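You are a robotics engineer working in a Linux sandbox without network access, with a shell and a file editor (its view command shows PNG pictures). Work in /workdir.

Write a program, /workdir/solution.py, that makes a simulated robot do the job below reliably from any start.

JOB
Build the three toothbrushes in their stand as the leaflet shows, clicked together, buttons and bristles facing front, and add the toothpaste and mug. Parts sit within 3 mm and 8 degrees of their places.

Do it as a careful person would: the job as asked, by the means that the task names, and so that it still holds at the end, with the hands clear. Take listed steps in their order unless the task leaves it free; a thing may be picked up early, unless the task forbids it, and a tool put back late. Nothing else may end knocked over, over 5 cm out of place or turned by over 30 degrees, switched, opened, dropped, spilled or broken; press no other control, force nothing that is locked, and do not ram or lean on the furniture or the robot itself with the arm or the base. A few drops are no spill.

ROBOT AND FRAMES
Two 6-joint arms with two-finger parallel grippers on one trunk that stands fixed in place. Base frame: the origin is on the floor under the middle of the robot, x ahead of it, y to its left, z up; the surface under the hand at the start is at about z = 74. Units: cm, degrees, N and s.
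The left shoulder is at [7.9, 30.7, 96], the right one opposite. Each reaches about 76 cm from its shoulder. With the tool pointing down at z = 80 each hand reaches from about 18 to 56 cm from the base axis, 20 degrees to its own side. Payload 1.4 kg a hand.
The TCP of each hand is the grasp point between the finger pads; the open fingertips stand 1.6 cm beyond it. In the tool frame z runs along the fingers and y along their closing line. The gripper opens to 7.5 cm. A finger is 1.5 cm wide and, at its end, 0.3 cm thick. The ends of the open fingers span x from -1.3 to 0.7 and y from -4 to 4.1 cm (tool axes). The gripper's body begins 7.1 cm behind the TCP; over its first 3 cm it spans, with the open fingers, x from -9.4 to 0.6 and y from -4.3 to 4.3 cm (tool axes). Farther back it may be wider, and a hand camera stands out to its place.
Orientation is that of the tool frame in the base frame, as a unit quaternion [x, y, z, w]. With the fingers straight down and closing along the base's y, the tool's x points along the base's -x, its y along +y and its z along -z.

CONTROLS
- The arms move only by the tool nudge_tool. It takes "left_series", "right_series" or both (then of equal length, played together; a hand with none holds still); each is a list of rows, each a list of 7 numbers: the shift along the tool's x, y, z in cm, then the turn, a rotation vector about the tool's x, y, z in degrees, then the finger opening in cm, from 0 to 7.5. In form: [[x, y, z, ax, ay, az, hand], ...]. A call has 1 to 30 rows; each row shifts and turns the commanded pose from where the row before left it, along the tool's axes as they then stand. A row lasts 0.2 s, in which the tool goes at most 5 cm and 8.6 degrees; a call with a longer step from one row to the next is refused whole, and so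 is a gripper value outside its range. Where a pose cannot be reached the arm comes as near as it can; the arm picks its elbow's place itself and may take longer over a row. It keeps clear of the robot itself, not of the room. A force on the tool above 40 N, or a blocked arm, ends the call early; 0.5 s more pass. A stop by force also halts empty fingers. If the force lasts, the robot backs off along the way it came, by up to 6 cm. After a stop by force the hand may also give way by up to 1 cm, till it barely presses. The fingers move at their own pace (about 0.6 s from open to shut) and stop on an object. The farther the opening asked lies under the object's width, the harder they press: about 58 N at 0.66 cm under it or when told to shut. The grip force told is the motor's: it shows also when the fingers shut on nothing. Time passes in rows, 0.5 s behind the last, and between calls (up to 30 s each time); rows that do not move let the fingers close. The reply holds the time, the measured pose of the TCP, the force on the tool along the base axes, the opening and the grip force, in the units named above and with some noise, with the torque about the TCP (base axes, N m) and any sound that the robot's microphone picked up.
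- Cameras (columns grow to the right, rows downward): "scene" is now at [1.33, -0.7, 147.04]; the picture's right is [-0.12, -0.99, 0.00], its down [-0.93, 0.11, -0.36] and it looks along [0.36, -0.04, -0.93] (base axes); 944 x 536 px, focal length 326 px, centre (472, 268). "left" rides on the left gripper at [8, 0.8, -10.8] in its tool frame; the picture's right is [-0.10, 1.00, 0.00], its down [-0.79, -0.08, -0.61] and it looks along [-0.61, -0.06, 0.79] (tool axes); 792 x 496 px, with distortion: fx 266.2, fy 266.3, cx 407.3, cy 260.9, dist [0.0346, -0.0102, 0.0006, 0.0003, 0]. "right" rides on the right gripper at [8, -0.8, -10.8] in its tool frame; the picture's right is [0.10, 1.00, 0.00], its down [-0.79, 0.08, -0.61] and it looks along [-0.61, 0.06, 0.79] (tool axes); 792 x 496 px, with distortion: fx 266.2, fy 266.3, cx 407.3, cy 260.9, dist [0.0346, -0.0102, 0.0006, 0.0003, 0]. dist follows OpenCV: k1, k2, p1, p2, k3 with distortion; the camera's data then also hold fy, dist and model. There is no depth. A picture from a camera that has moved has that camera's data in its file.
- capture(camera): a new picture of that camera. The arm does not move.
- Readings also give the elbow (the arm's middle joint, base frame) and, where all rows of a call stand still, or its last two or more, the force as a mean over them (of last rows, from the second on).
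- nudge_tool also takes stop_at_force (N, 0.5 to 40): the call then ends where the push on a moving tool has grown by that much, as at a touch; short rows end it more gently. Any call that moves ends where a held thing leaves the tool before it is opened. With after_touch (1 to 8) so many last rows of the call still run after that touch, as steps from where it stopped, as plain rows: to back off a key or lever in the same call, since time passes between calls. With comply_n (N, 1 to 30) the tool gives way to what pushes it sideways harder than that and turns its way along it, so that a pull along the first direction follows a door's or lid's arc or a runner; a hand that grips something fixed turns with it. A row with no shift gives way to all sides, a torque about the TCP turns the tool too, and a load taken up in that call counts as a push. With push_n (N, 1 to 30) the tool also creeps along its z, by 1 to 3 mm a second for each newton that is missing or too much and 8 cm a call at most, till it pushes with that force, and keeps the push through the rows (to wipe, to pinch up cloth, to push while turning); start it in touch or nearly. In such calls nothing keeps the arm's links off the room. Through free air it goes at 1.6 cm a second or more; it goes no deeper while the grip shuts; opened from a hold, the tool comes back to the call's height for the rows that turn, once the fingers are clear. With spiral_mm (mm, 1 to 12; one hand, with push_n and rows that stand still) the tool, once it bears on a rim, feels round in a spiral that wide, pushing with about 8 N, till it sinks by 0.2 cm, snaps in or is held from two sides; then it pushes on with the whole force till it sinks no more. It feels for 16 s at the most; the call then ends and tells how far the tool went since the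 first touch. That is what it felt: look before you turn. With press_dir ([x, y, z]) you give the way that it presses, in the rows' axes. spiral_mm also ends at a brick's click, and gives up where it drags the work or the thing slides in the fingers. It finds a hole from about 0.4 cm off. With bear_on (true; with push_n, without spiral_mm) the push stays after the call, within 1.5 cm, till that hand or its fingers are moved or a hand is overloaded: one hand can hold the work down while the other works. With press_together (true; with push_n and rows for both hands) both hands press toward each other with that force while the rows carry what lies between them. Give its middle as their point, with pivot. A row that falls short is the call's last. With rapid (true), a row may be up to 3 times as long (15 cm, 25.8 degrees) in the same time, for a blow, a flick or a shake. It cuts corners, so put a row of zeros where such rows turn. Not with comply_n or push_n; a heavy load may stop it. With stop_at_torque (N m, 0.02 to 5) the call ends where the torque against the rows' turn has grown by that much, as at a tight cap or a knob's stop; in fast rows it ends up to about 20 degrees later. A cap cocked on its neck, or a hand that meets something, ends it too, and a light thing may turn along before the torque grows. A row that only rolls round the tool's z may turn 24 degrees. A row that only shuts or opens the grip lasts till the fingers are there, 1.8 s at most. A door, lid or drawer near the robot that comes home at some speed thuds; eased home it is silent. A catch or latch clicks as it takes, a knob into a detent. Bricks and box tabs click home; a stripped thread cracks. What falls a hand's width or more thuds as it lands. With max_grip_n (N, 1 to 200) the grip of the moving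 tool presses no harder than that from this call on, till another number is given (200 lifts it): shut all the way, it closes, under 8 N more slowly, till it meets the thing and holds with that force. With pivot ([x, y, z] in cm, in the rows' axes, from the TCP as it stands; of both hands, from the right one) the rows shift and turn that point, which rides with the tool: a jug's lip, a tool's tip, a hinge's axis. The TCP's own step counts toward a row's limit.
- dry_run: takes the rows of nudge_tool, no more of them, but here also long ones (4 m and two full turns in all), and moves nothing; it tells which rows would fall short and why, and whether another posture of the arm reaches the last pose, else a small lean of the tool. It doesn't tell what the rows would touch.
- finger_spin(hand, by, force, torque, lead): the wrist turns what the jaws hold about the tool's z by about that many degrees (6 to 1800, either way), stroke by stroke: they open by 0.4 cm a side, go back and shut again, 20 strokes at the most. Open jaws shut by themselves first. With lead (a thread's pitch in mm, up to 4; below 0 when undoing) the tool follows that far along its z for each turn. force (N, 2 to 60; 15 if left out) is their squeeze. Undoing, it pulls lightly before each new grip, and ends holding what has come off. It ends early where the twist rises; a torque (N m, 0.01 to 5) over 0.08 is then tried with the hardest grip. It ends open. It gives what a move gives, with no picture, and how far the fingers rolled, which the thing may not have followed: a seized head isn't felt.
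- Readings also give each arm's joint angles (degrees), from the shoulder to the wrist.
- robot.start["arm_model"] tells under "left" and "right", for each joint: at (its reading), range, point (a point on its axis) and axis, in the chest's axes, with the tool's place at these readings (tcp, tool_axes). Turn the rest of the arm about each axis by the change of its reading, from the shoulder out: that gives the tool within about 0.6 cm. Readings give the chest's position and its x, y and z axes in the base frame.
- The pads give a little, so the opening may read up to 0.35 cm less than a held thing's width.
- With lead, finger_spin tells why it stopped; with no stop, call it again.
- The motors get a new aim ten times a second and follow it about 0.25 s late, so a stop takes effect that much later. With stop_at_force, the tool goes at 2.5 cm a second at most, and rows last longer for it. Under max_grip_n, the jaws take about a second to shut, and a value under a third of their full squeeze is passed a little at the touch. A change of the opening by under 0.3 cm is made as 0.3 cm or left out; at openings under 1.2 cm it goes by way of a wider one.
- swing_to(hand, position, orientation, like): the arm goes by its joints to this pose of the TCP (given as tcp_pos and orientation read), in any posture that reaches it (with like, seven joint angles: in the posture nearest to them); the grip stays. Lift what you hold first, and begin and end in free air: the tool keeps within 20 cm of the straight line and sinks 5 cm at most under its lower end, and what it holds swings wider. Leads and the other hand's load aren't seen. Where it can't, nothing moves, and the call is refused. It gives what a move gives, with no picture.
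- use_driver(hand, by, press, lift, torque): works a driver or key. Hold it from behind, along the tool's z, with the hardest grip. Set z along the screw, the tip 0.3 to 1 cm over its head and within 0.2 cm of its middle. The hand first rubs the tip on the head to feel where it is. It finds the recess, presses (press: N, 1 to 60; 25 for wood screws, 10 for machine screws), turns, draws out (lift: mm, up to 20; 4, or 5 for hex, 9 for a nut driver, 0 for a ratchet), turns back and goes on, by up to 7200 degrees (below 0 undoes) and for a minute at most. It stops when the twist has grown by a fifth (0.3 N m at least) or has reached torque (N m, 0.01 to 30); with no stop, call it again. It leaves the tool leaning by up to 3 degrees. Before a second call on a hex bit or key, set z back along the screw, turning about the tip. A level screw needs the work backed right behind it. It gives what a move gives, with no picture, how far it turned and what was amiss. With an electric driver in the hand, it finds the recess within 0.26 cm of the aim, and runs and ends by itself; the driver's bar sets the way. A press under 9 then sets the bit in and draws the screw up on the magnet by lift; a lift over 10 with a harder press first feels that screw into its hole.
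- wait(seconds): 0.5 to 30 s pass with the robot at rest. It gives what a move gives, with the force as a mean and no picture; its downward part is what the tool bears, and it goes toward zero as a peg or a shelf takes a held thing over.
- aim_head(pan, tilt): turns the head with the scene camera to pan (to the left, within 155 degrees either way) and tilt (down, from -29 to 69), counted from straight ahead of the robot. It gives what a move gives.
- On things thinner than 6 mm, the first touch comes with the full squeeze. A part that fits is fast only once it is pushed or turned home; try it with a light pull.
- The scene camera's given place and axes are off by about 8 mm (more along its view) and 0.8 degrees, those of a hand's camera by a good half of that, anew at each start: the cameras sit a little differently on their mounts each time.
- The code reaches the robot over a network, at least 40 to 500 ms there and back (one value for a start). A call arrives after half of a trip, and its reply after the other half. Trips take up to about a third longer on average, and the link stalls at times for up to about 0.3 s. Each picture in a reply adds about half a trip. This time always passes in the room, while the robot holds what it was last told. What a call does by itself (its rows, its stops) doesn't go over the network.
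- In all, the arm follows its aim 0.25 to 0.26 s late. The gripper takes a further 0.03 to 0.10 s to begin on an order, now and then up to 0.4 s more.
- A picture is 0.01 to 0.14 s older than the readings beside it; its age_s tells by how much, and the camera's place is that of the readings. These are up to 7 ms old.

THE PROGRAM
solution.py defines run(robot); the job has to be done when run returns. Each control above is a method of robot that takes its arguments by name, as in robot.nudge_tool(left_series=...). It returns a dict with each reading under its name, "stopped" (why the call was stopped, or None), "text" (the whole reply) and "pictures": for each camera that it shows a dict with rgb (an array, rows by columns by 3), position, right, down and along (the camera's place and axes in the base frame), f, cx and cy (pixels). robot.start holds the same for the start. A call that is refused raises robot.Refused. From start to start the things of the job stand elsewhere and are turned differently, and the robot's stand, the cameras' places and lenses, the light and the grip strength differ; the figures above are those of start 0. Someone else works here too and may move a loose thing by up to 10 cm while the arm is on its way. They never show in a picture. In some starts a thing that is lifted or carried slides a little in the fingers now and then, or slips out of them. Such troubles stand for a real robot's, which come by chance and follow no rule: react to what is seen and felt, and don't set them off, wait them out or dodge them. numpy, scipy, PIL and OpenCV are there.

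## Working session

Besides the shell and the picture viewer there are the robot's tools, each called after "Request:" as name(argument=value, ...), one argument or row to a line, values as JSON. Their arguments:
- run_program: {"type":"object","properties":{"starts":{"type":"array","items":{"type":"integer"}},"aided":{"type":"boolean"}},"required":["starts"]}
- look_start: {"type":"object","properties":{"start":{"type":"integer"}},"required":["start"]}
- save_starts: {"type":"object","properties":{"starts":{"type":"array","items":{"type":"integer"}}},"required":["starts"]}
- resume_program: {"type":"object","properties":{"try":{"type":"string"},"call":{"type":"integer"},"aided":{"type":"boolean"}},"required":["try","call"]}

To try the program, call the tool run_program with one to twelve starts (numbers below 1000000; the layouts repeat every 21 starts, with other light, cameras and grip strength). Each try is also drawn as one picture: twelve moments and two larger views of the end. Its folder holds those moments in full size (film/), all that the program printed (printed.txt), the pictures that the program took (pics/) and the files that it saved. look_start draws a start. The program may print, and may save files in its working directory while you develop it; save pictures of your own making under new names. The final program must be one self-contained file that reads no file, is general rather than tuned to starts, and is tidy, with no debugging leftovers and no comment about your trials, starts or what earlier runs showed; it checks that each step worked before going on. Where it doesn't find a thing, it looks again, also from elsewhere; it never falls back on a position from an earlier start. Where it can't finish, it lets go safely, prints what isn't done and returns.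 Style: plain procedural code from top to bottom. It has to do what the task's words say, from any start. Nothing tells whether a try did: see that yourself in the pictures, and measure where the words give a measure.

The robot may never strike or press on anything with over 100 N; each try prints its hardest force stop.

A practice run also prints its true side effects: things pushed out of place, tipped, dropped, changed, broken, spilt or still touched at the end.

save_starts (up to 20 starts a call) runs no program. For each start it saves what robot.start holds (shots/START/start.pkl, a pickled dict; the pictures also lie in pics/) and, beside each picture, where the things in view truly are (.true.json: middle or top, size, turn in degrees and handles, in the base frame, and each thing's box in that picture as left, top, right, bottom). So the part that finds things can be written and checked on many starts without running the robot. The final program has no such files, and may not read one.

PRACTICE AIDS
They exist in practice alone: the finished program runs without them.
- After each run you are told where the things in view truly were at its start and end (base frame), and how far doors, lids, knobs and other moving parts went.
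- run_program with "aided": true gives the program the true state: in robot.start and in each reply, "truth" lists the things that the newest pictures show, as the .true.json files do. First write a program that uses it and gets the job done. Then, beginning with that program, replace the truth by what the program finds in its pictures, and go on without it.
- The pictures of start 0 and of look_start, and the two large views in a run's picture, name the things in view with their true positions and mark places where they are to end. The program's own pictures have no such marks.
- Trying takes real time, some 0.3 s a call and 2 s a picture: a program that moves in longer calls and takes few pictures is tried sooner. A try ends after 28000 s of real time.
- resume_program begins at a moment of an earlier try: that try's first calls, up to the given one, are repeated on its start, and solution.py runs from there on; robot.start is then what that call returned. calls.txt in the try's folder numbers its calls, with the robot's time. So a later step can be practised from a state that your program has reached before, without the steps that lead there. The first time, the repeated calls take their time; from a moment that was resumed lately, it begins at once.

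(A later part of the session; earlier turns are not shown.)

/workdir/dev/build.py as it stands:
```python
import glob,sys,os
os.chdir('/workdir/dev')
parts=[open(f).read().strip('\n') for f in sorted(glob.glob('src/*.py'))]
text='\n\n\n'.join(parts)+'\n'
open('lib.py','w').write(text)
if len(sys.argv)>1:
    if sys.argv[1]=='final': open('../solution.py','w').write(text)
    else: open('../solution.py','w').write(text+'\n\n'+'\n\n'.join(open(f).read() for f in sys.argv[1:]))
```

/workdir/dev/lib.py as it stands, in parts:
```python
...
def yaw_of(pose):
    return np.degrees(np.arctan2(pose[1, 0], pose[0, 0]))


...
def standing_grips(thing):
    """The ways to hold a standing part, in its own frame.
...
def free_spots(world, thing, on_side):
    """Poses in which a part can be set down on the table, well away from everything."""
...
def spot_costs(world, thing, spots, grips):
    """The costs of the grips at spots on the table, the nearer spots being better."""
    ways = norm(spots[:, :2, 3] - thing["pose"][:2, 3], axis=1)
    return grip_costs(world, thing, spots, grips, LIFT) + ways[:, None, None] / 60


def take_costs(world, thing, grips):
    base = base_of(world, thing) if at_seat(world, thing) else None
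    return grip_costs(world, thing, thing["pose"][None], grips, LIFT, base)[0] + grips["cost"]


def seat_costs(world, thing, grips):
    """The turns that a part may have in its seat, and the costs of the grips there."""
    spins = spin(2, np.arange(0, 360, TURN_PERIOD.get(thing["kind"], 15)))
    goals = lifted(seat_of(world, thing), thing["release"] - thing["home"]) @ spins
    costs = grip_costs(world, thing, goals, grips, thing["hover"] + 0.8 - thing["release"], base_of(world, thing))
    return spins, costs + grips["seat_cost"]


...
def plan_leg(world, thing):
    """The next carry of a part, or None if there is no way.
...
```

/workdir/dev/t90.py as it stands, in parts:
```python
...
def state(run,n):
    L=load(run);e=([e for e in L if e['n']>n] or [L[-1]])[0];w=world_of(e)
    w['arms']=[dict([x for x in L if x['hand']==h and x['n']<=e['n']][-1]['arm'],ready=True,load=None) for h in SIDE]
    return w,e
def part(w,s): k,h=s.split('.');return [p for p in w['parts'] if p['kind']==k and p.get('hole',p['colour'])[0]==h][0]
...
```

```bash
cd /workdir/dev; cat src/70_sight.py src/75_survey.py
```

```text
# ---------------------------------------------------------------- the hands' cameras

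def travel(world, arm, goal, opening=None, settle=False):
    """Moves to a set of joint readings, around whatever is in the way. Returns whether it got there.

    The arm slows down near things, and settles before it enters a narrow place. After a stop it
    tries a way with more room.
    """
    opening = arm["opening"] if opening is None else opening
    for wanted in (3.5, 6, 9):
        if arm["load"] and arm["width"] < 0.4:
            break
        if arm["adrift"]:
            anchor(arm)
        way, gaps = route(world, arm, goal, opening, wanted)
        strides = np.clip(minimum_filter1d(gaps, 5), 1, 3 if arm["load"] else 4)
        halt = np.flatnonzero(gaps > 2.5).max(initial=0) * (gaps[-1] < 1.5)
        if halt and not glide(arm, way[:halt], strides[:halt], opening, True):
            continue
        if glide(arm, way[halt:], strides[halt:], opening, settle):
            return True
    return False


def make_room(world, working=None):
    """Parks the arms, but for one that is to work."""
    for arm in world["arms"]:
        if arm is not working and abs(arm["joints"] - PARKED[arm["hand"]]).max() > 4:
            travel(world, arm, PARKED[arm["hand"]])


def look(arm):
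    """A picture of a hand's camera, placed by the arm's model."""
    picture = arm["robot"].capture(camera=arm["hand"])["pictures"][arm["hand"]]
    arm["joints"] = solve_joints(arm["hand"], camera_pose(picture) @ inv(arm["told_mount"]))
    view = make_view(picture, tool_at(arm) @ arm["mount"])
    view.update(hand=arm["hand"], wood=arm["wood"], tool=tool_at(arm), robot=[(tool_at(arm), hand_shape(arm["width"]))])
    return view


def camera_spread(arm, joints):
    """How unsure the model leaves the camera's pose, along the camera's axes."""
    camera = tool_at(arm, joints) @ arm["mount"]
    rows = slopes(lambda model: step_between(camera, tool_at(arm, joints, model) @ arm["mount"]), arm["model"])[1]
    return np.sqrt(((rows @ arm["doubt"]) * rows).sum(-1))


def see_stand(world, arm, view):
    """Fits the stand to a hand's picture. Each good fit is kept for the arm's model."""
    stand = world["stand"]
    blockers = in_the_way(world, view, stand, world["block"], world["leaflet"])
    spread = 1.5 * camera_spread(arm, arm["joints"]) + np.repeat([0.3, 0.5], 3)
    search = spread[:2].max() + np.radians(spread[3:5].max()) * norm(stand["pose"][:3, 3] - view["pose"][:3, 3])
    best = dict(share=0)
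    for depth, roll in ((0, 0), (0, 1), (0, -1), (1, 0), (-1, 0), (1, 1), (-1, -1), (1, -1), (-1, 1)):
        guess = view["pose"] @ motion(spread * [0, 0, depth, 0, 0, roll]) @ inv(view["pose"]) @ stand["pose"]
        seen = fit(view, stand["shape"], guess, spread, search, blockers, view["pose"])
        best = max(best, seen, key=lambda result: result["share"])
        if best["share"] > 0.72:
            break
    if best["share"] < 0.5 or best["count"] < 40:
        return None
    scatter = inv(best["firm"] + np.diag(0.1 / spread ** 2)) + np.diag(np.repeat([0.06, 0.12], 3) ** 2)
    camera = stand["pose"] @ inv(best["pose"]) @ view["pose"]
    arm["sights"].append((arm["joints"], camera, np.linalg.cholesky(inv(scatter)).T))
    return best["pose"]


def refit_model(arm):
    """Fits the arm's errors to all the pictures of the stand that its camera has taken."""
    joints, cameras, weights = map(np.array, zip(*arm["sights"]))

    def misses(model):
        steps = step_between(cameras, tool_at(arm, joints, model) @ arm["mount"])
        return np.r_[np.einsum("nij,nj->ni", weights, steps).ravel(), model / MODEL_SPREAD]

    solution = least_squares(misses, arm["model"], loss="soft_l1", f_scale=2)
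    arm["model"], arm["doubt"] = solution.x, inv(solution.jac.T @ solution.jac)


def refit_mount(arm, views):
    """Finds where the camera sits on the hand, from the fingers in its pictures."""
    for search in (1.3, 0):
        firm, pull = np.diag([6.0] * 3), 6.0 * (arm["mount"] - arm["told_mount"])[:3, 3]
        for view in views:
            seen = fit(dict(view, pose=arm["mount"]), view["robot"][0][1], np.eye(4), [1] * 3 + [0.001] * 3, search)
            if seen["share"] > 0.7:
                firm, pull = firm + seen["firm"][:3, :3], pull + seen["firm"][:3, :3] @ seen["pose"][:3, 3]
        arm["mount"] = shift(-np.linalg.solve(firm, pull)) @ arm["mount"]


def outlooks(arm, target, points):
    """Joint readings, over the arm's part of the table, at which its camera has the points in view."""
    side = SIDE[arm["hand"]]
    heading, reach, height, turn, pitch = np.reshape(np.meshgrid(
        range(-60, 21, 16), (26, 34, 42, 50, 58), (88, 94, 100, 106), (-40, -20, 0, 20, 40), (0, 15, 30, 45)), (5, -1))
    angle = np.radians(side * heading)
    places = np.c_[ARM_BASE[arm["hand"]][:2] + reach[:, None] * np.c_[np.cos(angle), np.sin(angle)], height]
    tools = hand_pose(places, np.degrees(np.arctan2(*(target[:2] - places[:, :2]).T[::-1])) + turn, pitch)
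    local = carry(inv(tools @ arm["mount"]), points)
    across, down = np.moveaxis(local[..., :2] / np.maximum(local[..., 2:], 0.01), -1, 0)
    in_view = (abs(across) < 1.2) & (down > -0.8) & (down < -0.05 + 0.3 * np.maximum(abs(across) - 0.3, 0))
    joints = joints_for(arm, tools)
    chosen = (joint_room(joints) > 12) & (abs(joints[:, 0]) < 62) & (in_view.mean(1) > 0.75)
    return joints[chosen], norm(local[chosen], axis=-1).mean(1)


def calibrate(world, arm):
    """Looks at the stand from several sides, to learn where this arm's hand and camera truly are."""
    stand, views, woods = world["stand"]["pose"], [], []
    points = carry(stand, box(np.linspace(-16, 16, 5), (-4, 4), (STAND_TOP,)))
    for number in range(12):
        joints, distances = outlooks(arm, stand[:3, 3], points)
        spread = camera_spread(arm, joints)
        doubt = norm(spread * np.repeat([1, 0.25], 3), axis=1)
        spare = clearance(arm, joints, hand_balls(7.5), others(world)).min(1) - 2.5 - 1.5 * doubt
        worth = np.log(doubt) - distances / (50 if arm["sights"] else 10) + 3 * np.minimum(spare, 0)
        for view in views:
            worth -= np.exp(-(norm(joints - view["joints"], axis=1) / 25) ** 2)
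        travel(world, arm, joints[worth.argmax()], (5.5, 2.5)[number % 2])
        view = look(arm)
        woods.append(wood_colour(view))
        view["joints"], view["wood"] = arm["joints"], np.nanmedian(woods, axis=0)
        arm["wood"] = view["wood"]
        views.append(view)
        if see_stand(world, arm, view) is not None:
            refit_model(arm)
        if len(arm["sights"]) >= 7:
            break
    if len(arm["sights"]) >= 4:
        refit_mount(arm, views)
        refit_model(arm)
        arm["ready"] = True
# ---------------------------------------------------------------- keeping track of things

def move_slab(world, slab, pose):
    """Gives the stand, the board or the block a new pose, along with the parts on it."""
    for thing in world["parts"]:
        if thing["pose"] is not None and dict(stand=thing["placed"], board=thing["pegged"]).get(slab["kind"]):
            thing["pose"] = pose @ inv(slab["pose"]) @ thing["pose"]
    slab["pose"] = pose


def gone(world, view, thing):
    """Whether the head's picture has a thing's place in plain view, and the thing isn't there."""
    whole = outline(view, thing["shape"], thing["pose"], (), 1.5)
    line = outline(view, thing["shape"], thing["pose"], in_the_way(world, view, thing), 1.5)
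    if len(line["points"]) < max(8, 0.7 * len(whole["points"])):
        return False
    return sweep(view, line, 4, 1, 1.2)[1] < 0.22


def relocate(world, view, thing):
    """Looks all over a picture for a part that isn't where it was. Returns whether it is found."""
    pose = find_loose(world, view, thing)
    if pose is not None:
        thing.update(pose=pose, rough=True)
    return pose is not None


def survey(world):
    """Checks with the head's camera that everything is still in its place, and looks for what is not."""
    view, held = scene_view(world), [arm["load"][0] for arm in world["arms"] if arm["load"]]
    lost = [thing for thing in others(world, world["leaflet"], *held) if not thing["rough"] and gone(world, view, thing)]
    if not lost:
        return
    make_room(world)
    view = scene_view(world)
    for thing in lost:
        if not gone(world, view, thing):
            continue
        if thing["kind"] in PARTS:
            thing.update(placed=False, rough=True)
            relocate(world, view, thing)
        elif (pose := find_slab(view, thing, others(world, thing, *world["parts"]))) is not None:
            turn = wrap(yaw_of(pose) - yaw_of(thing["pose"]), 180)
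            move_slab(world, thing, upright(pose[:3, 3], yaw_of(thing["pose"]) + turn))


def in_sleeve(world, view, battery):
    """Whether a hand's picture shows a battery all the way down in its sleeve: the mouth filled, and no green over it."""
    sleeve = base_of(world, battery)
    blockers = in_the_way(world, view, sleeve, battery)
    body = fit(view, sleeve["shape"][:2], seat_of(world, sleeve), [0.3, 0.3, 0.12, 0.3, 0.3, 0.01], 1.0, blockers)
    mouth = fit(view, sleeve["shape"][2:], body["pose"], [0.03, 0.03, 0.03, 0.3, 0.3, 0.01], 0, blockers)
    return (body["share"] > 0.45 and 0 < mouth["share"] < 0.87
            and colour_along(view, body["pose"], (5.7, 6.4), battery["colour"]) < 0.5)


def search(world, thing):
    """Looks for a part whose place is unknown: with the head, then with the hands, place by place.

    A battery that was last seen near its sleeve may have dropped into it.
    """
    seat = seat_of(world, thing)
    if thing["kind"] == "battery" and norm(thing["last_seen"][:2] - seat[:2, 3]) < 4:
        view = look_at(world, thing, seat[:3, 3] + [0, 0, 4.5], 5, (15, 30, 45), [])
        if view is not None and in_sleeve(world, view, thing):
            thing.update(pose=seat, rough=False)
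            return True
    make_room(world)
    if relocate(world, scene_view(world), thing):
        return True
    places = table_grid((36, 61), (-45, 46), 22.0).reshape(-1, 3)
    for place in sorted(places, key=lambda place: norm(place - thing["last_seen"])):
        view = look_at(world, thing, place, 22, (0, 15, 30, 45), [], (0, 60, -60)[thing["stalls"] % 3])
        if view is not None and relocate(world, view, thing):
            return True
    return False


def look_at(world, thing, point, distance, pitches, views, heading=None):
    """A hand's picture of a point from a side that the views haven't had, or along a heading; or None."""
    turn, pitch = np.reshape(np.meshgrid(range(-180, 180, 15), pitches), (2, -1))
    tool = hand_pose(np.zeros(3), turn, pitch) @ shift([0, 0, -distance])
    grips = dict(tool=tool, clear=tool, opening=np.full(len(turn), 7.3))
    costs = grip_costs(world, thing, shift([point]), grips, 0)
    for number, arm in enumerate(world["arms"]):
        for view in views:
            unlike = norm(unit((tool @ arm["mount"])[:, :3, 3]) - unit(view["pose"][:3, 3] - point), axis=1)
            costs[0, number] += 6 * np.exp(-(unlike / 0.7) ** 2) + (view["hand"] != arm["hand"])
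    if heading is not None:
        costs += (wrap(turn - heading) / 25) ** 2
    leg = cheapest(world, costs, grips)
    if leg is None:
        return None
    make_room(world, leg["arm"])
    travel(world, leg["arm"], joints_for(leg["arm"], shift(point) @ leg["tool"]), leg["opening"])
    return look(leg["arm"])


def fit_views(world, views, thing, pose):
    """Fits a part to pictures from several sides at once. Returns how well it fits, and its pose."""
    spread = np.array([1.0, 1.0, 0.8, 8, 8, 8] if tilt_of(pose) > 1 else [1.0, 1.0, 0.8, 3, 3, 0.01])
    prior, camera_doubt = np.diag(spread ** -2), np.diag(np.repeat([0.12, 0.5], 3) ** 2)
    for search in (2.0, 0.7):
        frame, firm, pull = shift(middle_of(thing, pose)), prior, np.zeros(6)
        fits = [fit(view, thing["shape"], pose, spread, search, in_the_way(world, view, thing), frame) for view in views]
        for seen in fits:
            if seen["share"] > 0.35:
                trust = inv(np.eye(6) + seen["firm"] @ camera_doubt)
                firm = firm + trust @ seen["firm"]
                pull = pull + trust @ (seen["firm"] + prior) @ step_between(frame, seen["pose"] @ inv(pose) @ frame)
        pose = frame @ motion(np.linalg.solve(firm, pull)) @ inv(frame) @ pose
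    fits = [fit(view, thing["shape"], pose, [0.15, 0.15, 0.15, 1, 1, 1], 0.3, in_the_way(world, view, thing), frame)
            for view in views]
    return np.mean([seen["share"] * shows_colour(world, view, thing, pose) for view, seen in zip(views, fits)]), pose


def come_to_rest(world, thing, pose):
    """A measured pose, set upright or level and onto what the part rests on, as far as it is nearly so."""
    (_, _, length, radius), middle = SIZES[thing["kind"]], middle_of(thing, pose)
    if tilt_of(pose) <= 12:
        pose = upright(middle - [0, 0, length / 2], yaw_of(pose))
    elif abs(tilt_of(pose) - 90) < 8 and thing["kind"] not in ("head", "tube"):
        pose = lying(thing, middle - [0, 0, radius], np.degrees(np.arctan2(pose[1, 2], pose[0, 2])), underside(pose))
    height = lowest_point(thing, pose) - TABLE
    gap = min(height - floors_at(world, thing, middle), key=abs)
    return lifted(pose, -gap) if abs(gap) < 0.6 or height < 0 else pose


def inspect(world, thing):
    """Looks at a part from two sides to learn just how it stands or lies. Returns whether it is there."""
    views, before = [], thing["pose"]
    guesses = [before] + [seat_of(world, thing)] * int(norm((before - seat_of(world, thing))[:2, 3]) < 8)
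    for _ in range(2):
        view = look_at(world, thing, middle_of(thing), 6 + SIZES[thing["kind"]][2] / 2, (0, 15, 30, 45, 55), views)
        if view is None:
            break
        views.append(view)
        guesses += [pose for pose in guess_poses(world, view, thing) if norm((pose - before)[:2, 3]) < 18][:5]
    rolls = (0, 90, 180, 270) if thing["kind"] == "head" else (0,)
    fits = [fit_views(world, views, thing, pose @ spin(2, roll)) for pose in guesses for roll in rolls if views]
    share, pose = max(fits, key=lambda result: result[0], default=(0, None))
    if share < 0.35:
        thing.update(pose=None, last_seen=before[:3, 3], pegged=False)
        return False
    if thing["pegged"] and norm((pose - before)[:3, 3]) < 1:
        thing.update(pose=before, rough=False)
    else:
        thing.update(pose=come_to_rest(world, thing, pose), rough=False, pegged=False, yaw_doubt=180)
    return True


def see_turn(world, view, thing):
    """Which way a standing part faces, by its button, bristles or crimp in a hand's picture.

    Returns the turn and its doubt, or None.
    """
    blockers, body, mark = in_the_way(world, view, thing), thing["shape"][:-1], thing["shape"][-1:]
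    if thing["kind"] == "tube":
        body, mark = mark, body
    pose = fit(view, body, thing["pose"], [0.4, 0.4, 0.12, 0.3, 0.3, 0.01], 1.0, blockers)["pose"]
    best = (0.3, None)
    for turned in pose @ spin(2, np.arange(0, TURN_PERIOD[thing["kind"]], 8)):
        line = outline(view, mark, turned, [*blockers, (pose, body)], 1.5)
        if len(line["points"]) > 20:
            best = max(best, (sweep(view, line, 1)[1], turned), key=lambda option: option[0])
    if best[1] is None:
        return None
    spread = np.array([0.1, 0.1, 0.12, 0.3, 0.3, 8])
    seen = fit(view, thing["shape"], best[1], spread, 0, blockers)
    return (yaw_of(seen["pose"]), 1 + 2 * narrowed(spread, seen)[5]) if seen["share"] > 0.55 else None


def find_turn(world, thing):
    """Looks at a standing part from one side after another until its turn is known. Returns whether it is.

    Readings that agree are averaged; those that don't count against them.
    """
    kind, place, views, readings = thing["kind"], thing["pose"][:3, 3], [], []
    while thing["yaw_doubt"] > 3 and len(views) < 6:
        facing = yaw_of(thing["pose"]) + 90 if readings and kind == "motor" else None
        view = look_at(world, thing, place + [0, 0, MARK_HEIGHTS[kind]], 5,
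                       (0, 15, 30, 45, 55) if kind == "tube" else (15, 25, 35, 45, 55), views, facing)
        if view is None:
            break
        views.append(view)
        readings += filter(None, [see_turn(world, view, thing)])
        if readings:
            yaws, doubts = np.transpose(readings)
            offsets, weights = wrap(yaws - yaws[:, None], TURN_PERIOD[kind]), doubts ** -2
            votes = (abs(offsets) < 10) * weights
            best = votes.sum(1).argmax()
            thing.update(pose=upright(place, yaws[best] + np.average(offsets[best], weights=votes[best])),
                         yaw_doubt=max(2 * votes[best].sum() - weights.sum(), 1e-4) ** -0.5)
    return thing["yaw_doubt"] < 6


def see_part(world, view, thing, search, by_colour=True):
    """Fits a part that stands or lies near its known pose to a hand's picture. Returns whether it is there.

    Its size in the picture tells little about its distance, so a fit that leaves its height counts less.
    """
    yaw = 3 if fallen(thing) else min(thing["yaw_doubt"], 10) if thing["kind"] in TURN_PERIOD else 0.01
    blockers, best = in_the_way(world, view, thing), dict(share=0.55)
    for reach, height in ((0, 0.12), (search, 0.12), (search, 0.02)):
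        spread = np.array([search / 3, search / 3, height, 0.3, 0.3, yaw])
        seen = fit(view, thing["shape"], thing["pose"], spread, reach, blockers, shift(middle_of(thing)))
        seen["share"] -= max(abs((seen["pose"] - thing["pose"])[2, 3]) - 0.3, 0)
        if seen["share"] > best["share"] and (not by_colour or shows_colour(world, view, thing, seen["pose"])):
            best = dict(seen, doubt=1 + 2 * narrowed(spread, seen)[5])
    if "pose" in best:
        thing.update(pose=best["pose"], yaw_doubt=min(thing["yaw_doubt"], best["doubt"]))
    return "pose" in best


def shows_colour(world, view, thing, pose):
    """Whether a picture has a part's colour where that would be in view with the part at a pose."""
    own = [piece for piece in thing["shape"] if piece["colour"] == thing["colour"]]
    rest = [piece for piece in thing["shape"] if piece["colour"] != thing["colour"]]
    points = np.concatenate([np.linspace(piece["middle"], piece["points"][::3], 5, endpoint=False) for piece in own], 1)
    points = carry(pose, points.reshape(-1, 3))
    pixels, blockers = project(view, points), [(pose, rest), *in_the_way(world, view, thing)]
    shown = in_picture(view, pixels) & ~hidden(view["pose"][:3, 3], points, blockers)
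    return likeness(sample(view["rgb"], pixels[None]), thing["colour"], view["wood"])[0] @ shown > 0.2 * shown.sum()


def see_board(world, view):
    """Sharpens the board's pose, and with it the poses of the parts on its pegs. Returns whether it is seen."""
    board = world["board"]
    seen = fit(view, board["shape"], board["pose"], [0.7, 0.7, 0.2, 0.3, 0.3, 2], 1.5, in_the_way(world, view))
    if seen["share"] < 0.5 or seen["count"] < 50:
        return False
    board["pose"] = upright([*seen["pose"][:2, 3], TABLE], yaw_of(seen["pose"]))
    for thing in world["parts"]:
        if thing["pegged"] and thing["pose"] is not None:
            thing["pose"] = min(pegs_of(board["pose"], thing["kind"]), key=lambda peg: norm((peg - thing["pose"])[:3, 3]))
    return True


def see_askew(world, view, head):
    """By how many degrees a head on its motor unit is off the front, or None if the picture doesn't tell."""
    spread, pose = np.array([0.3, 0.3, 0.3, 0.5, 0.5, 10]), head["pose"]
    for search in (1.0, 0):
        seen = fit(view, head["shape"], pose, spread, search, in_the_way(world, view, head), pose @ shift([0, 0, 5]))
        pose = seen["pose"]
    return yaw_of(inv(head["pose"]) @ pose) if seen["share"] > 0.72 and narrowed(spread, seen)[5] < 2 else None
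```

```bash
cd /workdir/dev; cat src/40_arm.py src/50_scene.py
```

```text
# ---------------------------------------------------------------- driving an arm

def new_arm(robot, hand):
    """An arm's state. Its model holds the errors of its six joints, its base and its tool."""
    joints = read_joints(hand, robot.start)
    mount = inv(links(hand, joints)[3]) @ camera_pose(robot.start["pictures"][hand])
    return dict(robot=robot, hand=hand, joints=joints, aim=joints, lag=np.zeros(6), opening=7.5, width=7.5,
                adrift=False, clicked=False, ready=False, leg=None, load=None, told_mount=mount, mount=mount,
                wood=None, sights=[], model=np.zeros(18), doubt=np.diag(MODEL_SPREAD ** 2))


def base_error(arm, model):
    return shift(ARM_BASE[arm["hand"]]) @ motion(model[6:12]) @ shift(-ARM_BASE[arm["hand"]])


def tool_at(arm, joints=None, model=None):
    """Where the tool truly is at these joint readings."""
    joints, model = arm["joints"] if joints is None else joints, arm["model"] if model is None else model
    return base_error(arm, model) @ links(arm["hand"], joints + model[:6])[3] @ motion(model[12:])


def joints_for(arm, tool):
    """The joint readings at which the tool truly has this pose."""
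    model = arm["model"]
    return solve_joints(arm["hand"], inv(base_error(arm, model)) @ tool @ inv(motion(model[12:]))) - model[:6]


def rows_through(hand, aims, rapid):
    """The tool's steps through sets of joint angles; a step that is too long for a row is halved."""
    poses = links(hand, aims)[3]
    steps = step_between(poses[:-1], poses[1:])
    sizes = np.maximum(norm(steps[:, :3], axis=1) / 4.9, norm(steps[:, 3:], axis=1) / 8.4) / (3 if rapid else 1)
    long = np.flatnonzero(sizes > 1)
    if len(long):
        return rows_through(hand, np.insert(aims, long + 1, (np.array(aims)[long] + np.array(aims)[long + 1]) / 2, 0), rapid)
    return steps


def play(arm, aims, opening=None, **options):
    """Commands a row for each set of joint angles and takes in the readings. Returns whether all rows ran."""
    hand = arm["hand"]
    arm["opening"] = arm["opening"] if opening is None else float(opening)
    rows = [[*step.tolist(), arm["opening"]] for step in rows_through(hand, [arm["aim"], *aims], "rapid" in options)]
    for first in range(0, len(rows), 30):
        reply = arm["robot"].nudge_tool(**{hand + "_series": rows[first:first + 30]}, **options)
        arm.update(joints=read_joints(hand, reply), aim=aims[-1], width=reply[hand + "_grip_width"])
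        arm["clicked"] |= "snap" in reply["text"]
        if "left the tool" in reply["text"]:
            arm["width"] = 0
        if reply["stopped"] or "out of reach" in reply["text"]:
            arm.update(aim=arm["joints"] + (0 if reply["stopped"] else arm["lag"]), adrift=True)
            return False
    return True


def anchor(arm):
    """Commands the pose that the arm has: after a stop or a pose out of reach, the command is no longer known."""
    hand, side, q = arm["hand"], SIDE[arm["hand"]], arm["joints"]
    tool = links(hand, q)[3]
    try:
        reply = arm["robot"].swing_to(hand=hand, position=tool[:3, 3].tolist(),
                                      orientation=Rotation.from_matrix(tool[:3, :3]).as_quat().tolist(),
                                      like=np.r_[-side * q[0], q[1], 0, q[2:4], 90 + side * q[4], side * q[5]].tolist())
    except arm["robot"].Refused:
        return
    arm.update(aim=q, joints=read_joints(hand, reply), lag=np.zeros(6), adrift=bool(reply["stopped"]))


def fill_in(hand, corners, strides):
    """Joint angles along straight lines through the corners, starting and stopping gently.

    The strides (cm a row) hold for all lines or are given line by line.
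    """
    fine = np.concatenate([*np.linspace(corners[:-1], corners[1:], 20, endpoint=False, axis=1), corners[-1:]])
    poses = links(hand, fine)[3]
    turns = Rotation.from_matrix(np.swapaxes(poses[:-1, :3, :3], 1, 2) @ poses[1:, :3, :3]).magnitude()
    lengths = np.maximum(norm(np.diff(poses[:, :3, 3], axis=0), axis=1), np.degrees(turns) / 1.7)
    marks = np.r_[0, np.cumsum(lengths / np.repeat(np.broadcast_to(strides, len(corners) - 1), 20) + 1e-9)]
    count = int(marks[-1]) + 4
    paces = np.minimum(np.minimum(np.arange(count) + 0.7, np.arange(count)[::-1] + 0.5), 2.5)
    stops = marks[-1] * np.cumsum(paces) / paces.sum()
    return np.stack([np.interp(stops, marks, column) for column in fine.T], -1)


def glide(arm, corners, strides=4.0, opening=None, settle=False):
    """Moves through joint readings. Returns whether it got to the last.

    Settling shakes the joints' friction out at the end, and so shows how far they lag behind the
    command. A hand that lags far behind rests on something, and is told to stay where it is.
    """
    aims = fill_in(arm["hand"], np.array([arm["aim"], *(np.array(corners) + arm["lag"])]), strides)
    far = abs(corners[-1] - arm["joints"]).max() > 12
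    if settle:
        aims = np.r_[aims, aims[-1] + tremor(np.linspace(3, 0, 9))]
    arrived = play(arm, aims, opening)
    if settle and arrived:
        if norm(jacobian(arm["hand"], arm["joints"])[:3] @ (arm["aim"] - arm["joints"])) > 1.9:
            anchor(arm)
            return False
        arm["lag"] = arm["lag"] + (1 if far else 0.5) * (arm["aim"] - arm["joints"] - arm["lag"])
    return arrived


def tremor(sizes):
    """Joint steps to and fro, in multiples of the joints' friction."""
    return np.outer(sizes * (-1) ** np.arange(len(sizes)), FRICTION)


def set_fingers(arm, opening, force=200):
    return play(arm, [arm["aim"]] * 3, opening, max_grip_n=force)


def slide(arm, tools, stride=2.0, settle=True):
    """Moves the tool along straight lines through some poses."""
    poses = [start @ motion(share * step_between(start, end))
             for start, end in zip([tool_at(arm), *tools], tools) for share in (0, 0.25, 0.5, 0.75, 1)]
    return glide(arm, joints_for(arm, np.array(poses)), stride, None, settle)


def give(arm, force):
    """The joint angles by which the command has to lead for the tool to press down with a force."""
    return -force * jacobian(arm["hand"], arm["joints"] + arm["model"][:6])[2] * np.degrees(0.01) / STIFFNESS


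def sink(arm, tool, force=0.0):
    """Lowers the tool to a pose near by and then presses down lightly, trembling so that nothing sticks."""
    drop = tool_at(arm)[2, 3] - tool[2, 3]
    heights = np.r_[np.linspace(drop, 0, 4 + int(abs(drop) / 0.3)), np.zeros(9)]
    forces = force * ramp(np.arange(len(heights))[::-1], 9, 6)
    aims = joints_for(arm, shift(np.outer(heights, [0, 0, 1])) @ tool) + arm["lag"] + np.outer(forces, give(arm, 1))
    sizes = np.r_[np.full(len(heights) - 9, 1.5), 2, 3, 3.5, 3.5, 3.5, 3.5, 2.5, 1.3, 0]
    return play(arm, aims + tremor(sizes))
# ---------------------------------------------------------------- finding things

def new_thing(kind, colour):
    """A thing's state. A rough pose is good enough to keep clear of the part, but not to grip it."""
    shape = stand_shape() if kind == "stand" else part_shape(kind, colour)
    return dict(zip(HANDLING, PARTS.get(kind, ())), kind=kind, colour=colour, shape=shape, pose=None, rough=False,
                yaw_doubt=0.7 if kind in PEG_ROWS else 180, pegged=kind in PEG_ROWS, placed=False, clicked=False,
                reachable=kind not in STEPS[-1], last_seen=np.array([45, 0, TABLE]), tries=0, stalls=0, misses=[])


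def others(world, *left_out):
    """The things whose place is known, but for some."""
    return [thing for thing in world["things"]
            if thing["pose"] is not None and not any(thing is other for other in left_out)]


def in_the_way(world, view, *left_out):
    """What may hide some things in a picture, as a list of (pose, shape): not what they rest on."""
    low = min((lowest_point(thing, thing["pose"]) for thing in left_out if thing["pose"] is not None), default=TABLE)
    return view["robot"] + [(thing["pose"], thing["shape"]) for thing in others(world, world["board"], *left_out)
                            if thing["kind"] not in SLABS or TABLE + SIZES[thing["kind"]][2] > low + 0.3]


def box_gap(local, x, y, height, radius):
    beside = np.hypot(np.maximum(abs(local[..., 0]) - x, 0), np.maximum(abs(local[..., 1]) - y, 0)) - radius
    beyond = abs(local[..., 2] - height / 2) - height / 2
    return np.hypot(np.maximum(beside, 0), np.maximum(beyond, 0)) + np.minimum(np.maximum(beside, beyond), 0)


def gap_to(thing, points):
    """How far points are from a thing; below 0 inside it."""
    local = (points - thing["pose"][:3, 3]) @ thing["pose"][:3, :3]
    gaps = box_gap(local, *SIZES[thing["kind"]])
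    if thing["kind"] == "board":
        local[..., 0] = abs(abs(local[..., 0]) - PEG_PITCH / 2) - PEG_PITCH / 2
        for kind, row in PEG_ROWS.items():
            gaps = np.minimum(gaps, box_gap(local - [0, row, 0], *PEG_SIZES[kind]))
    return gaps


def middle_of(thing, pose=None):
    return carry(thing["pose"] if pose is None else pose, [[0, 0, SIZES[thing["kind"]][2] / 2]])[0]


def lowest_point(thing, pose):
    return min(carry(pose, piece["points"])[:, 2].min() for piece in thing["shape"])


def fallen(thing):
    """Whether a part leans or lies."""
    return tilt_of(thing["pose"]) > 12


def lies(thing):
    return tilt_of(thing["pose"]) > 45


def base_of(world, thing):
    """The part that a part goes into or onto, or None."""
    return next((other for other in world["parts"]
                 if other["kind"] == GOES_ON.get(thing["kind"]) and other["hole"] == thing["hole"]), None)


def seat_of(world, thing):
    """The pose in which a part is to end."""
    hole = {"mug": MUG_HOLE, "tube": TUBE_HOLE}.get(thing["kind"]) or BRUSH_HOLES[thing["hole"]]
    return world["stand"]["pose"] @ shift([*hole, thing["home"]])


def at_seat(world, thing):
    """Whether a part stands in or on its seat, whichever way it is turned."""
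    offset = (thing["pose"] - seat_of(world, thing))[:3, 3]
    return not fallen(thing) and norm(offset[:2]) < 0.9 and abs(offset[2]) < 1


def floors_at(world, thing, place):
    """The heights over the table on which a part may rest at a place."""
    floors = [0] + [SIZES[kind][2] for kind in SLABS
                    if world[kind]["pose"] is not None and gap_to(world[kind], [*place[:2], TABLE + 0.4]) < 1]
    return floors + [thing["home"]] * int(norm(place[:2] - seat_of(world, thing)[:2, 3]) < 2)


def match_patches(view, patches, height, yaws, known):
    """The pose on the table at which a pattern of (colour, x range, y range, weight) fits best."""
    grid = table_grid((10, 105), (-80, 80), 0.5, height)
    rgb = sample(view["rgb"], project(view, grid))
    for thing in known:
        rgb[gap_to(thing, grid) < 1.5] = view["wood"]
    charts = {colour: likeness(rgb, colour, view["wood"]).astype(np.float32) for colour, *_ in patches}
    best = (-1, None)
    for yaw in yaws:
        x, y, _ = np.moveaxis(carry(spin(2, -yaw), table_grid((-28, 28.1), (-28, 28.1), 0.5)), -1, 0)
        kernels = dict.fromkeys(charts, 0)
        for colour, xs, ys, weight in patches:
            inside = (x > xs[0]) & (x < xs[1]) & (y > ys[0]) & (y < ys[1])
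            kernels[colour] = kernels[colour] + weight * inside / inside.sum()
        score = sum(cv2.filter2D(charts[colour], -1, kernels[colour], borderType=cv2.BORDER_CONSTANT)
                    for colour in charts)
        if score.max() > best[0]:
            best = (score.max(), upright([*grid.reshape(-1, 3)[score.argmax(), :2], TABLE], yaw))
    return best


def find_slab(view, thing, known=()):
    """Finds the stand, the peg board or the cell block by its colour and the wood around it."""
    x, y, height, _ = SIZES[thing["kind"]]
    patches = [(thing["colour"], (-x, x), (-y, y), 0.6), ("wood", (-x, x), (y + 1, y + 3), 0.1),
               ("wood", (-x, x), (-y - 3, -y - 1), 0.1), ("wood", (x + 1, x + 3), (-y, y), 0.1),
               ("wood", (-x - 3, -x - 1), (-y, y), 0.1)]
    score, pose = match_patches(view, patches, TABLE + height, range(0, 180, 4), known)
    fits = [fit(view, thing["shape"], pose @ spin(2, turn), [1.5, 1.5, 0.02, 0.02, 0.02, 3], 1.5) for turn in (0, 180)]
    best = max(fits, key=lambda result: result["share"])
    return best["pose"] if score > 0.55 else None


def find_leaflet(view, known):
    patches = [("white", (-20, 20), (0, 9), 0.5), ("wood", (-20, 20), (-2.5, 0), 0.3),
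               ("wood", (-25, -22), (-1, 3), 0.1), ("wood", (22, 25), (-1, 3), 0.1)]
    score, pose = match_patches(view, patches, TABLE, range(-130, -49, 2), known)
    return pose @ spin(0, -LEAFLET_LEAN) if score > 0.6 else None


def find_table(view):
    """The corners (x, y) of the table's top."""
    grid = table_grid((10, 115), (-100, 100), 0.5)
    pixels = project(view, grid)
    wood = (likeness(sample(view["rgb"], pixels), "wood", view["wood"]) > 0.5) & in_picture(view, pixels)
    wood = cv2.morphologyEx(wood.astype(np.uint8), cv2.MORPH_OPEN, np.ones((7, 7)))
    labels = cv2.connectedComponents(wood)[1]
    middle = labels[(abs(grid[..., 1]) < 45) & (labels > 0)]
    return np.percentile(grid[labels == np.bincount(middle).argmax()][:, :2], [0.5, 99.5], axis=0)


def on_table(world, places, margin):
    """Whether places lie that far inside the table's edge and not behind the leaflet."""
    places = np.asarray(places)
    inside = ((places[..., :2] > world["table"][0] + margin) & (places[..., :2] < world["table"][1] - margin)).all(-1)
    if world["leaflet"]["pose"] is not None:
        foot = world["leaflet"]["pose"] @ spin(0, LEAFLET_LEAN)
        local = (places - foot[:3, 3]) @ foot[:3, :3]
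        inside &= (abs(local[..., 0]) > 21 + margin + 0.25 * local[..., 1]) | (local[..., 1] < -margin)
    return inside


def colour_along(view, pose, heights, colour):
    """How well a colour is seen along a pose's axis."""
    pixels = project(view, carry(pose, np.outer(np.linspace(*heights, 8), [0, 0, 1])))
    return likeness(sample(view["rgb"], pixels[None]), colour, view["wood"]).mean()


def pegs_of(board, kind):
    return board @ shift([[x, PEG_ROWS[kind], BOARD_TOP] for x in (-PEG_PITCH, 0, PEG_PITCH)])


def find_pegged(world, view):
    """Finds which way round the board lies, and which motor unit and which brush head stands on which peg."""
    parts = [thing for thing in world["parts"] if thing["pegged"]]
    options = []
    for board in world["board"]["pose"] @ spin(2, [0, 180]):
        poses, total = [], 0
        for thing in parts:
            pegs, heights = pegs_of(board, thing["kind"]), (5, 8) if thing["kind"] == "motor" else (0.5, 3)
            scores = [colour_along(view, peg, heights, thing["colour"]) for peg in pegs]
            poses.append(pegs[np.argmax(scores)] if max(scores) > 0.15 else None)
            total += max(scores)
        options.append((total, board, poses))
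    _, world["board"]["pose"], poses = max(options, key=lambda option: option[0])
    for thing, pose in zip(parts, poses):
        thing["pose"] = pose


def underside(pose):
    """The direction in a fallen part's own frame, as a turn about its axis, that points down."""
    return np.degrees(np.arctan2(-pose[2, 1], -pose[2, 0]))


def lying(thing, place, heading, side=-90):
    """The pose of a thing that lies on a side (its front), its middle over a place and its top toward heading."""
    _, _, length, radius = SIZES[thing["kind"]]
    return upright(place + np.array([0, 0, radius]), heading) @ spin(1, 90) @ spin(2, -side) @ shift([0, 0, -length / 2])


def patches_of(world, view, thing):
    """The middles of the patches of a thing's colour that no known thing accounts for."""
    mask = (likeness(view["rgb"], thing["colour"], view["wood"]) > 0.4).astype(np.uint8)
    for other in others(world, thing):
        for piece in other["shape"]:
            corners = carry(other["pose"], piece["points"])
            if piece["colour"] == thing["colour"] and (carry(inv(view["pose"]), corners)[:, 2] > 1).all():
                hull = cv2.convexHull(project(view, corners).round().astype(np.int32))
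                cv2.fillConvexPoly(mask, hull, 0)
                cv2.polylines(mask, [hull], True, 0, 5)
    _, _, stats, middles = cv2.connectedComponentsWithStats(mask)
    order = [number for number in np.argsort(-stats[:, 4]) if number and stats[number, 4] >= 8]
    return [middles[number] for number in order if on_table(world, point_at(view, middles[number], TABLE + 5), -2)][:6]


def guess_poses(world, view, thing):
    """The poses, upright or on its side, that a part may have where a picture shows its colour; the best first."""
    blockers, guesses = in_the_way(world, view, thing), []
    _, _, length, radius = SIZES[thing["kind"]]
    middle = np.mean([piece["middle"][2] for piece in thing["shape"] if piece["colour"] == thing["colour"]])
    yaws = np.arange(0, TURN_PERIOD.get(thing["kind"], 1), 30)
    for pixel in patches_of(world, view, thing):
        for floor in {0, thing["home"], *(SIZES[kind][2] for kind in SLABS)}:
            foot, side = (point_at(view, pixel, TABLE + floor + height) - [0, 0, height] for height in (middle, radius))
            poses = list(upright(foot, yaws)) * (floor in floors_at(world, thing, foot))
            if floor in floors_at(world, thing, side):
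                poses += list(lying(thing, side, np.arange(0, 360, 20)) @ shift([0, 0, length / 2 - middle]))
            reach = int(1.5 * view["focal"][0] / norm(side - view["pose"][:3, 3])) + 1
            for pose in poses:
                line = outline(view, thing["shape"], pose, blockers, 1.5)
                if len(line["points"]) >= 8 and on_table(world, middle_of(thing, pose), -1.5):
                    score = sweep(view, line, reach, 1 + reach // 8, 1 + reach / 12)[1]
                    guesses.append((score * min(1, len(line["points"]) / 25) ** 0.5 + 0.08 * (tilt_of(pose) < 1), pose))
    return [pose for score, pose in sorted(guesses, key=lambda guess: -guess[0]) if score > 0.3]


def find_loose(world, view, thing):
    """Looks for a part all over a picture. Returns its pose or None."""
    for pose in guess_poses(world, view, thing)[:1]:
        return fit(view, thing["shape"], pose, [1.5, 1.5, 0.02, 0.02, 0.02, 10], 1.5, in_the_way(world, view, thing),
                   shift(middle_of(thing, pose)))["pose"]
    return None


def arm_shape(arm):
    """A generous hull of an arm, as a blocker of the head's view."""
    elbow, knuckle, wrist, _ = base_error(arm, arm["model"]) @ links(arm["hand"], arm["joints"] + arm["model"][:6])
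    cube, tool = box(*[(-5, 5)] * 3), tool_at(arm)
    spots = [ARM_BASE[arm["hand"]], elbow[:3, 3], knuckle[:3, 3], wrist[:3, 3], carry(tool, [[-4.4, 0, -10]])[0]]
    hulls = [np.r_[start + cube, end + cube] for start, end in zip(spots, spots[1:])]
    hulls.append(carry(tool, np.r_[box((-2, 2), (-5, 5), (2.5,)), box((-10, 12), (-6, 6), (-14, -7))]))
    return np.eye(4), [solid(points, None, False) for points in hulls]


def scene_view(world):
    picture = world["robot"].capture(camera="scene")["pictures"]["scene"]
    view = make_view(picture, world["scene_error"] @ camera_pose(picture))
    return dict(view, wood=wood_colour(view), robot=[arm_shape(arm) for arm in world["arms"]])


def first_survey(world, view):
    """Finds the table and everything on it. Returns whether the stand is there."""
    stand = world["stand"]
    stand["pose"] = find_slab(view, stand)
    if stand["pose"] is None:
        return False
    seen = fit(view, stand["shape"], stand["pose"], [1, 1, 1, 0.5, 0.5, 1], 0.5)["pose"]
    stand["pose"] = upright([*seen[:2, 3], TABLE], yaw_of(seen))
    world["scene_error"] = stand["pose"] @ inv(seen)
    view["pose"] = world["scene_error"] @ view["pose"]
    world["table"] = find_table(view)
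    world["leaflet"]["pose"] = find_leaflet(view, [stand])
    for name in ("board", "block"):
        world[name]["pose"] = find_slab(view, world[name], [stand])
    if world["board"]["pose"] is not None:
        find_pegged(world, view)
    for thing in world["parts"][::-1]:
        if thing["pose"] is None:
            thing.update(pose=find_loose(world, view, thing), pegged=False, yaw_doubt=180)
            thing["rough"] = thing["pose"] is None or fallen(thing) or thing["pose"][2, 3] > TABLE + 0.4
    return True


def new_world(robot):
    parts = [new_thing(kind, "green" if kind == "battery" else colour) | dict(hole=colour)
             for kind in ("sleeve", "battery", "motor", "head") for colour in BRUSH_HOLES]
    parts += [new_thing("mug", "yellow"), new_thing("tube", "blue")]
    fixed = dict(stand=new_thing("stand", "white"), board=new_thing("board", "grey"),
                 block=new_thing("block", "grey"), leaflet=new_thing("leaflet", "white"))
    return dict(fixed, robot=robot, arms=[new_arm(robot, hand) for hand in SIDE], parts=parts,
                things=[*fixed.values(), *parts], scene_error=np.eye(4))
```

```bash
cd /workdir/dev; grep -n "head.o" ../runs/040_start133/notes.txt | tail -40 | cut -c1-220
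```

```text
210:== head.o right head -3 pitch 10 cost 7.2  relay [38.  6.] tilt 0 call 333
215:  DROPPED in lift head.o row 6
219:  STALL head.o 1
220:  SEARCH head.o
221:  RELOCATE 347 head.o True [ 25.36 -33.23  74.7 ] tilt 90 to -177 |true [-0.01  0.33  0.4 ] z73.8 t98 y-68
222:  INSPECT 354 head.o True [ 25.17 -32.62  74.82] tilt 92 to -180 |true [ 0.17 -0.29  0.28] z73.8 t98 y-32
223:== head.o right head -2 pitch -9 cost 58.3 FALLEN rel 102 level 2.7 open 1.8 relay [ 34.65 -45.35] tilt 90 call 355
234:  INSPECT 378 head.o True [ 32.01 -48.11  75.2 ] tilt 89 to -139 |true [ 0.44 -0.21 -0.5 ] z74.0 t90 y-79
235:== head.o right head -139 pitch -32 cost 24.7 FALLEN rel 57 level 3.8 open 3.2 relay [ 56. -48.] tilt 0 call 379
277:  turn 451 head.o off -37.6 doubt 3.7 |true [ 0.18  0.21 -0.05] z74.0 t0 y-0
278:  turn 453 head.o off -40.4 doubt 4.4 |true [ 0.18  0.21 -0.05] z74.0 t0 y2
279:  TURN 453 head.o doubt 2.8 |true [ 0.18  0.21 -0.05] z74.0 t0 y1
280:  STALL head.o 2
281:  STALL head.o 3
282:  STALL head.o 4
339:FINAL head.o False |true [6.24 1.42 0.1 ] z87.3 t0 y-1
```

```bash
cd /workdir/dev; cat t90.py; sed -n 225,290p ../runs/040_start133/notes.txt | cut -c1-200
```

```text
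# t90.py RUN CALL kind.h : plan diagnostics for a fallen part at the state after that call
from lg import *
def state(run,n):
    L=load(run);e=([e for e in L if e['n']>n] or [L[-1]])[0];w=world_of(e)
    w['arms']=[dict([x for x in L if x['hand']==h and x['n']<=e['n']][-1]['arm'],ready=True,load=None) for h in SIDE]
    return w,e
def part(w,s): k,h=s.split('.');return [p for p in w['parts'] if p['kind']==k and p.get('hole',p['colour'])[0]==h][0]
if __name__=='__main__':
    w,e=state(sys.argv[1],int(sys.argv[2]));t=part(w,sys.argv[3])
    print('at',e['n'],middle_of(t),tilt_of(t['pose']),'axis',t['pose'][:3,2])
    for o in others(w,t):
        g=gap_to(o,carry(t['pose'],np.outer(np.linspace(0,SIZES[t['kind']][2],5),[0,0,1])))
        if g.min()<9: print('  ',o['kind'],o.get('hole'),o['pose'][:3,3],round(yaw_of(o['pose'])),g)
    g=lying_grips(w,t) if lies(t) else standing_grips(t);c=take_costs(w,t,g);print('finite takes',np.isfinite(c).sum(1),'min',c.min(1))
    for a in w['arms']:
        tools=t['pose']@g['tool'];q=[joints_for(a,x) for x in (tools,lifted(tools,LIFT),t['pose']@g['clear'])]
        room=joint_room(np.array(q)).min(0);ok=room>3;print(a['hand'],'room ok',ok.sum(),'best room',room.max().round(1))
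        if ok.any():
            gs=[np.minimum(clearance(a,q[0][[k]],hand_balls(g['opening'][k]),others(w,t)),clearance(a,q[2][[k]],hand_balls(g['opening'][k]),others(w,t))-.4).min() for k in np.flatnonzero(ok)]
            print('   best gaps',np.sort(gs)[::-1][:6])
    l=plan_leg(w,t);print(l and (l['arm']['hand'],l['cost'],l['goal'][:3,3]))
  see 360 True 0.92 0.92 0.83 [-0.2  -0.2   0.01  0.01] |true [ 0.38 -0.11  0.27] z73.8 t98 y-31
  see 362 True 0.76 0.76 0.82 [ 0.04  0.03  0.01 -0.02] |true [ 0.34 -0.16  0.27] z73.8 t98 y-30
  grip 363 1.15 57.7
  load 365 w 1.15 0.88 0.90 0.88 0.82 0.68 0.84 0.91 0.78 0.89 0.77 0.84 foot [-0.02  0.02 -0.01] rot [-0.   -0.07  0.14] |true [ 0.3  -0.14  0.29] z76.7 t98 y-35
  route 366 3.5 top 11.2 gaps [0.77 0.77 1.7 ]
  load 369 w 1.15 0.94 foot [ 0.    0.04 -0.01] rot [ 0.   -0.01  0.45] |true [ 0.38 -0.    0.32] z76.0 t95 y-60
  SINK 371 short [-0.15 -0.19  0.09]
  END True placed False
  route 374 3.5 top 10.0 gaps [0.87 0.87 5.3 ]
  INSPECT 378 head.o True [ 32.01 -48.11  75.2 ] tilt 89 to -139 |true [ 0.44 -0.21 -0.5 ] z74.0 t90 y-79
== head.o right head -139 pitch -32 cost 24.7 FALLEN rel 57 level 3.8 open 3.2 relay [ 56. -48.] tilt 0 call 379
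  see 381 True 0.78 0.76 0.70 [-0.05  0.08 -0.21  0.05] |true [ 0.46 -0.24 -0.3 ] z74.0 t90 y-80
  see 383 True 0.83 0.83 0.73 [ 0.09  0.02 -0.23 -0.04] |true [ 0.38 -0.28 -0.06] z74.0 t90 y-79
  grip 384 1.21 57.9
  load 386 w 1.21 0.98 foot [-0.03  0.2   0.01] rot [ 0.06  0.04 -4.6 ] |true [ 0.42 -0.26 -0.07] z76.7 t90 y-34
  route 387 3.5 top 8.9 gaps [2.43 1.6  1.6 ]
  load 390 w 1.21 1.00 foot [-0.01 -0.02  0.01] rot [-0.08  0.06 -0.  ] |true [ 0.24  0.25 -0.1 ] z76.0 t1 y64
  SINK 392 short [0.04 0.02 0.31]
  END True placed False
  turn 397 head.t off 82.9 doubt 4.2 |true [-0.08 -0.23 -0.05] z74.8 t0 y-1
  turn 399 head.t off 82.3 doubt 3.3 |true [-0.08 -0.23 -0.05] z74.8 t0 y-0
  TURN 399 head.t doubt 2.6 |true [-0.08 -0.23 -0.05] z74.8 t0 y-1
== head.t right head 4 pitch 10 cost 12.6  relay [ 50. -18.] tilt 0 call 400
  see 402 True 0.95 0.95 0.95 [-0.08 -0.23 -0.    0.16] |true [-0.01 -0.02 -0.05] z74.8 t0 y-1
  see 404 True 0.94 0.94 0.98 [-0.04  0.04 -0.   -0.07] |true [ 0.01 -0.07 -0.05] z74.8 t0 y-1
  grip 405 1.14 58.0
  load 407 w 1.14 0.91 foot [ 0.03 -0.02  0.02] rot [ 0.35 -0.07 -0.01] |true [ 0.01 -0.   -0.05] z77.5 t0 y1
  route 408 3.5 top 7.3 gaps [0.5 0.5 1.6]
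  load 410 w 1.14 1.00 foot [0.   0.01 0.  ] rot [ 0.11 -0.02 -0.  ] |true [-0.16  0.12 -0.07] z75.6 t0 y2
  SINK 412 short [0.14 0.04 0.26]
  END True placed False
== head.t left head -15 pitch 54 cost 3.7   call 415
  route 416 3.5 top 28.2 gaps [5.51 0.89 3.21]
  see 419 True 0.84 0.98 0.78 [ 0.18  0.03  0.4  -0.28] |true [-0.23 -0.04 -0.45] z74.0 t0 y1
  see 421 True 0.95 0.95 0.95 [-0.03 -0.02 -0.01  1.33] |true [-0.2  -0.02 -0.44] z74.0 t0 y-0
  see 423 True 0.92 0.92 0.92 [ 0.02 -0.01 -0.03  0.64] |true [-0.22 -0.02 -0.4 ] z74.0 t0 y-1
  see 425 True 0.92 0.92 0.92 [-0.   -0.01  0.02  0.19] |true [-0.21 -0.01 -0.43] z74.0 t0 y-1
  see 427 True 0.92 0.92 0.94 [0.04 0.05 0.04 0.33] |true [-0.25 -0.06 -0.47] z74.0 t0 y-1
  grip 428 1.09 58.1
  load 430 w 1.09 1.00 foot [ 0.   -0.06  0.01] rot [-0.69 -0.06  0.  ] |true [-0.26 -0.01 -0.39] z76.1 t0 y-1
  route 431 3.5 top 20.9 gaps [2.14 1.7  1.7 ]
  load 434 w 1.09 0.83 0.92 0.93 0.88 0.56 0.83 0.95 0.86 0.95 0.77 0.92 foot [-0.   -0.   -0.04] rot [ 0.24 -0.12  0.  ] |true [-0.04  0.25 -0.3 ] z90.6 t1 y-1
  seat 1.00 0.97 base [ 0.08 -0.37] foot [-0.08 -0.32  1.4 ]
  load 436 w 1.09 0.95 foot [0.01 0.   0.06] rot [0.23 0.02 0.  ] |true [ 0.03  0.25 -0.27] z90.8 t0 y-2
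  seat 1.00 0.95 base [ 0.06 -0.33] foot [-0.13  0.16  1.6 ]
  SINK 438 1.5 aim [ 0.26 -0.   -0.07] from [ 0.3  -0.08  1.13] end [ 0.46 -0.03  0.21] 
  SINK 440 1.5 aim [ 0.09 -0.   -0.07] from [ 0.08 -0.06  0.96] end [ 0.18 -0.18 -0.38] 
  SINK 441 1.5 aim [ 0.09  0.   -0.68] from [ 0.18 -0.18 -0.38] end [ 0.16  0.03 -0.49] 
   # 443 TEXT ['heard: snap']
  PRESS True calls 3 foot [-0.04  0.05 13.39]
  askew 447 head.t 0.59 None |true [-0.03  0.22  0.1 ] z87.3 t1 y-1
  END True placed True
  turn 451 head.o off -37.6 doubt 3.7 |true [ 0.18  0.21 -0.05] z74.0 t0 y-0
  turn 453 head.o off -40.4 doubt 4.4 |true [ 0.18  0.21 -0.05] z74.0 t0 y2
  TURN 453 head.o doubt 2.8 |true [ 0.18  0.21 -0.05] z74.0 t0 y1
  STALL head.o 2
  STALL head.o 3
  STALL head.o 4
== mug.y left head -15 pitch 20 cost 0.0   call 457
  see 460 True 0.81 0.81 0.76 [ 0.    0.27 -0.11  0.  ] |true [ 0.06 -0.16  0.06] z74.0 t0
  see 462 True 0.83 0.83 0.80 [-0.02  0.06 -0.06  0.  ] |true [ 0.07 -0.22  0.12] z74.0 t0
  grip 463 5.46 21.4
  DROPPED in lift mug.y row 4
  LOAD GONE 465 0.0
  TAKE FAILED width 7.26
  END False placed False
```

```bash
cd /workdir/dev; python3 build.py >/dev/null; cat > t93.py <<'E'
from t90 import *
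w,e=state('040_start133',455);t=part(w,'head.o')
print(t['pose'][:3,3],yaw_of(t['pose']),t['yaw_doubt'],t['stalls'],t['tries'],w['stand']['pose'][:3,3],yaw_of(w['stand']['pose']))
g=standing_grips(t);take=take_costs(w,t,g);goals,put=seat_costs(w,t,g)
np.set_printoptions(precision=1,linewidth=200,suppress=True)
print('take',take);print('put',put.min(0))
spots=free_spots(w,t,False);rest=spot_costs(w,t,spots,g);print(len(spots),np.isfinite(rest).sum(0))
print(plan_leg(w,t))
E
python3 t93.py
```

```text
[ 56.07 -47.99  74.  ] 153.05695630829308 2.8213035901402774 0 0 [42.45 -4.26 74.  ] -168.20512535529645
take [[inf inf inf inf inf inf inf inf inf inf inf inf inf inf inf inf inf inf inf inf]
 [inf inf inf inf inf inf inf inf inf inf inf inf inf inf inf inf inf inf inf inf]]
put [[inf inf inf inf inf inf inf 0.3 inf 0.6 inf 1.  inf 1.4 inf 1.8 inf 2.2 inf 2.6]
 [inf inf inf inf 1.5 inf 0.7 inf 0.9 inf 1.4 inf 2.  inf 2.4 inf 2.9 inf 3.4 inf]]
1512 [[356 356 382 382 360 360 344 344 327 327 300 300 213 213 176 176 167 167 159 159]
 [279 279 311 311 331 331 357 357 347 347 346 346 300 300 253 253 246 246 230 230]]
None
```

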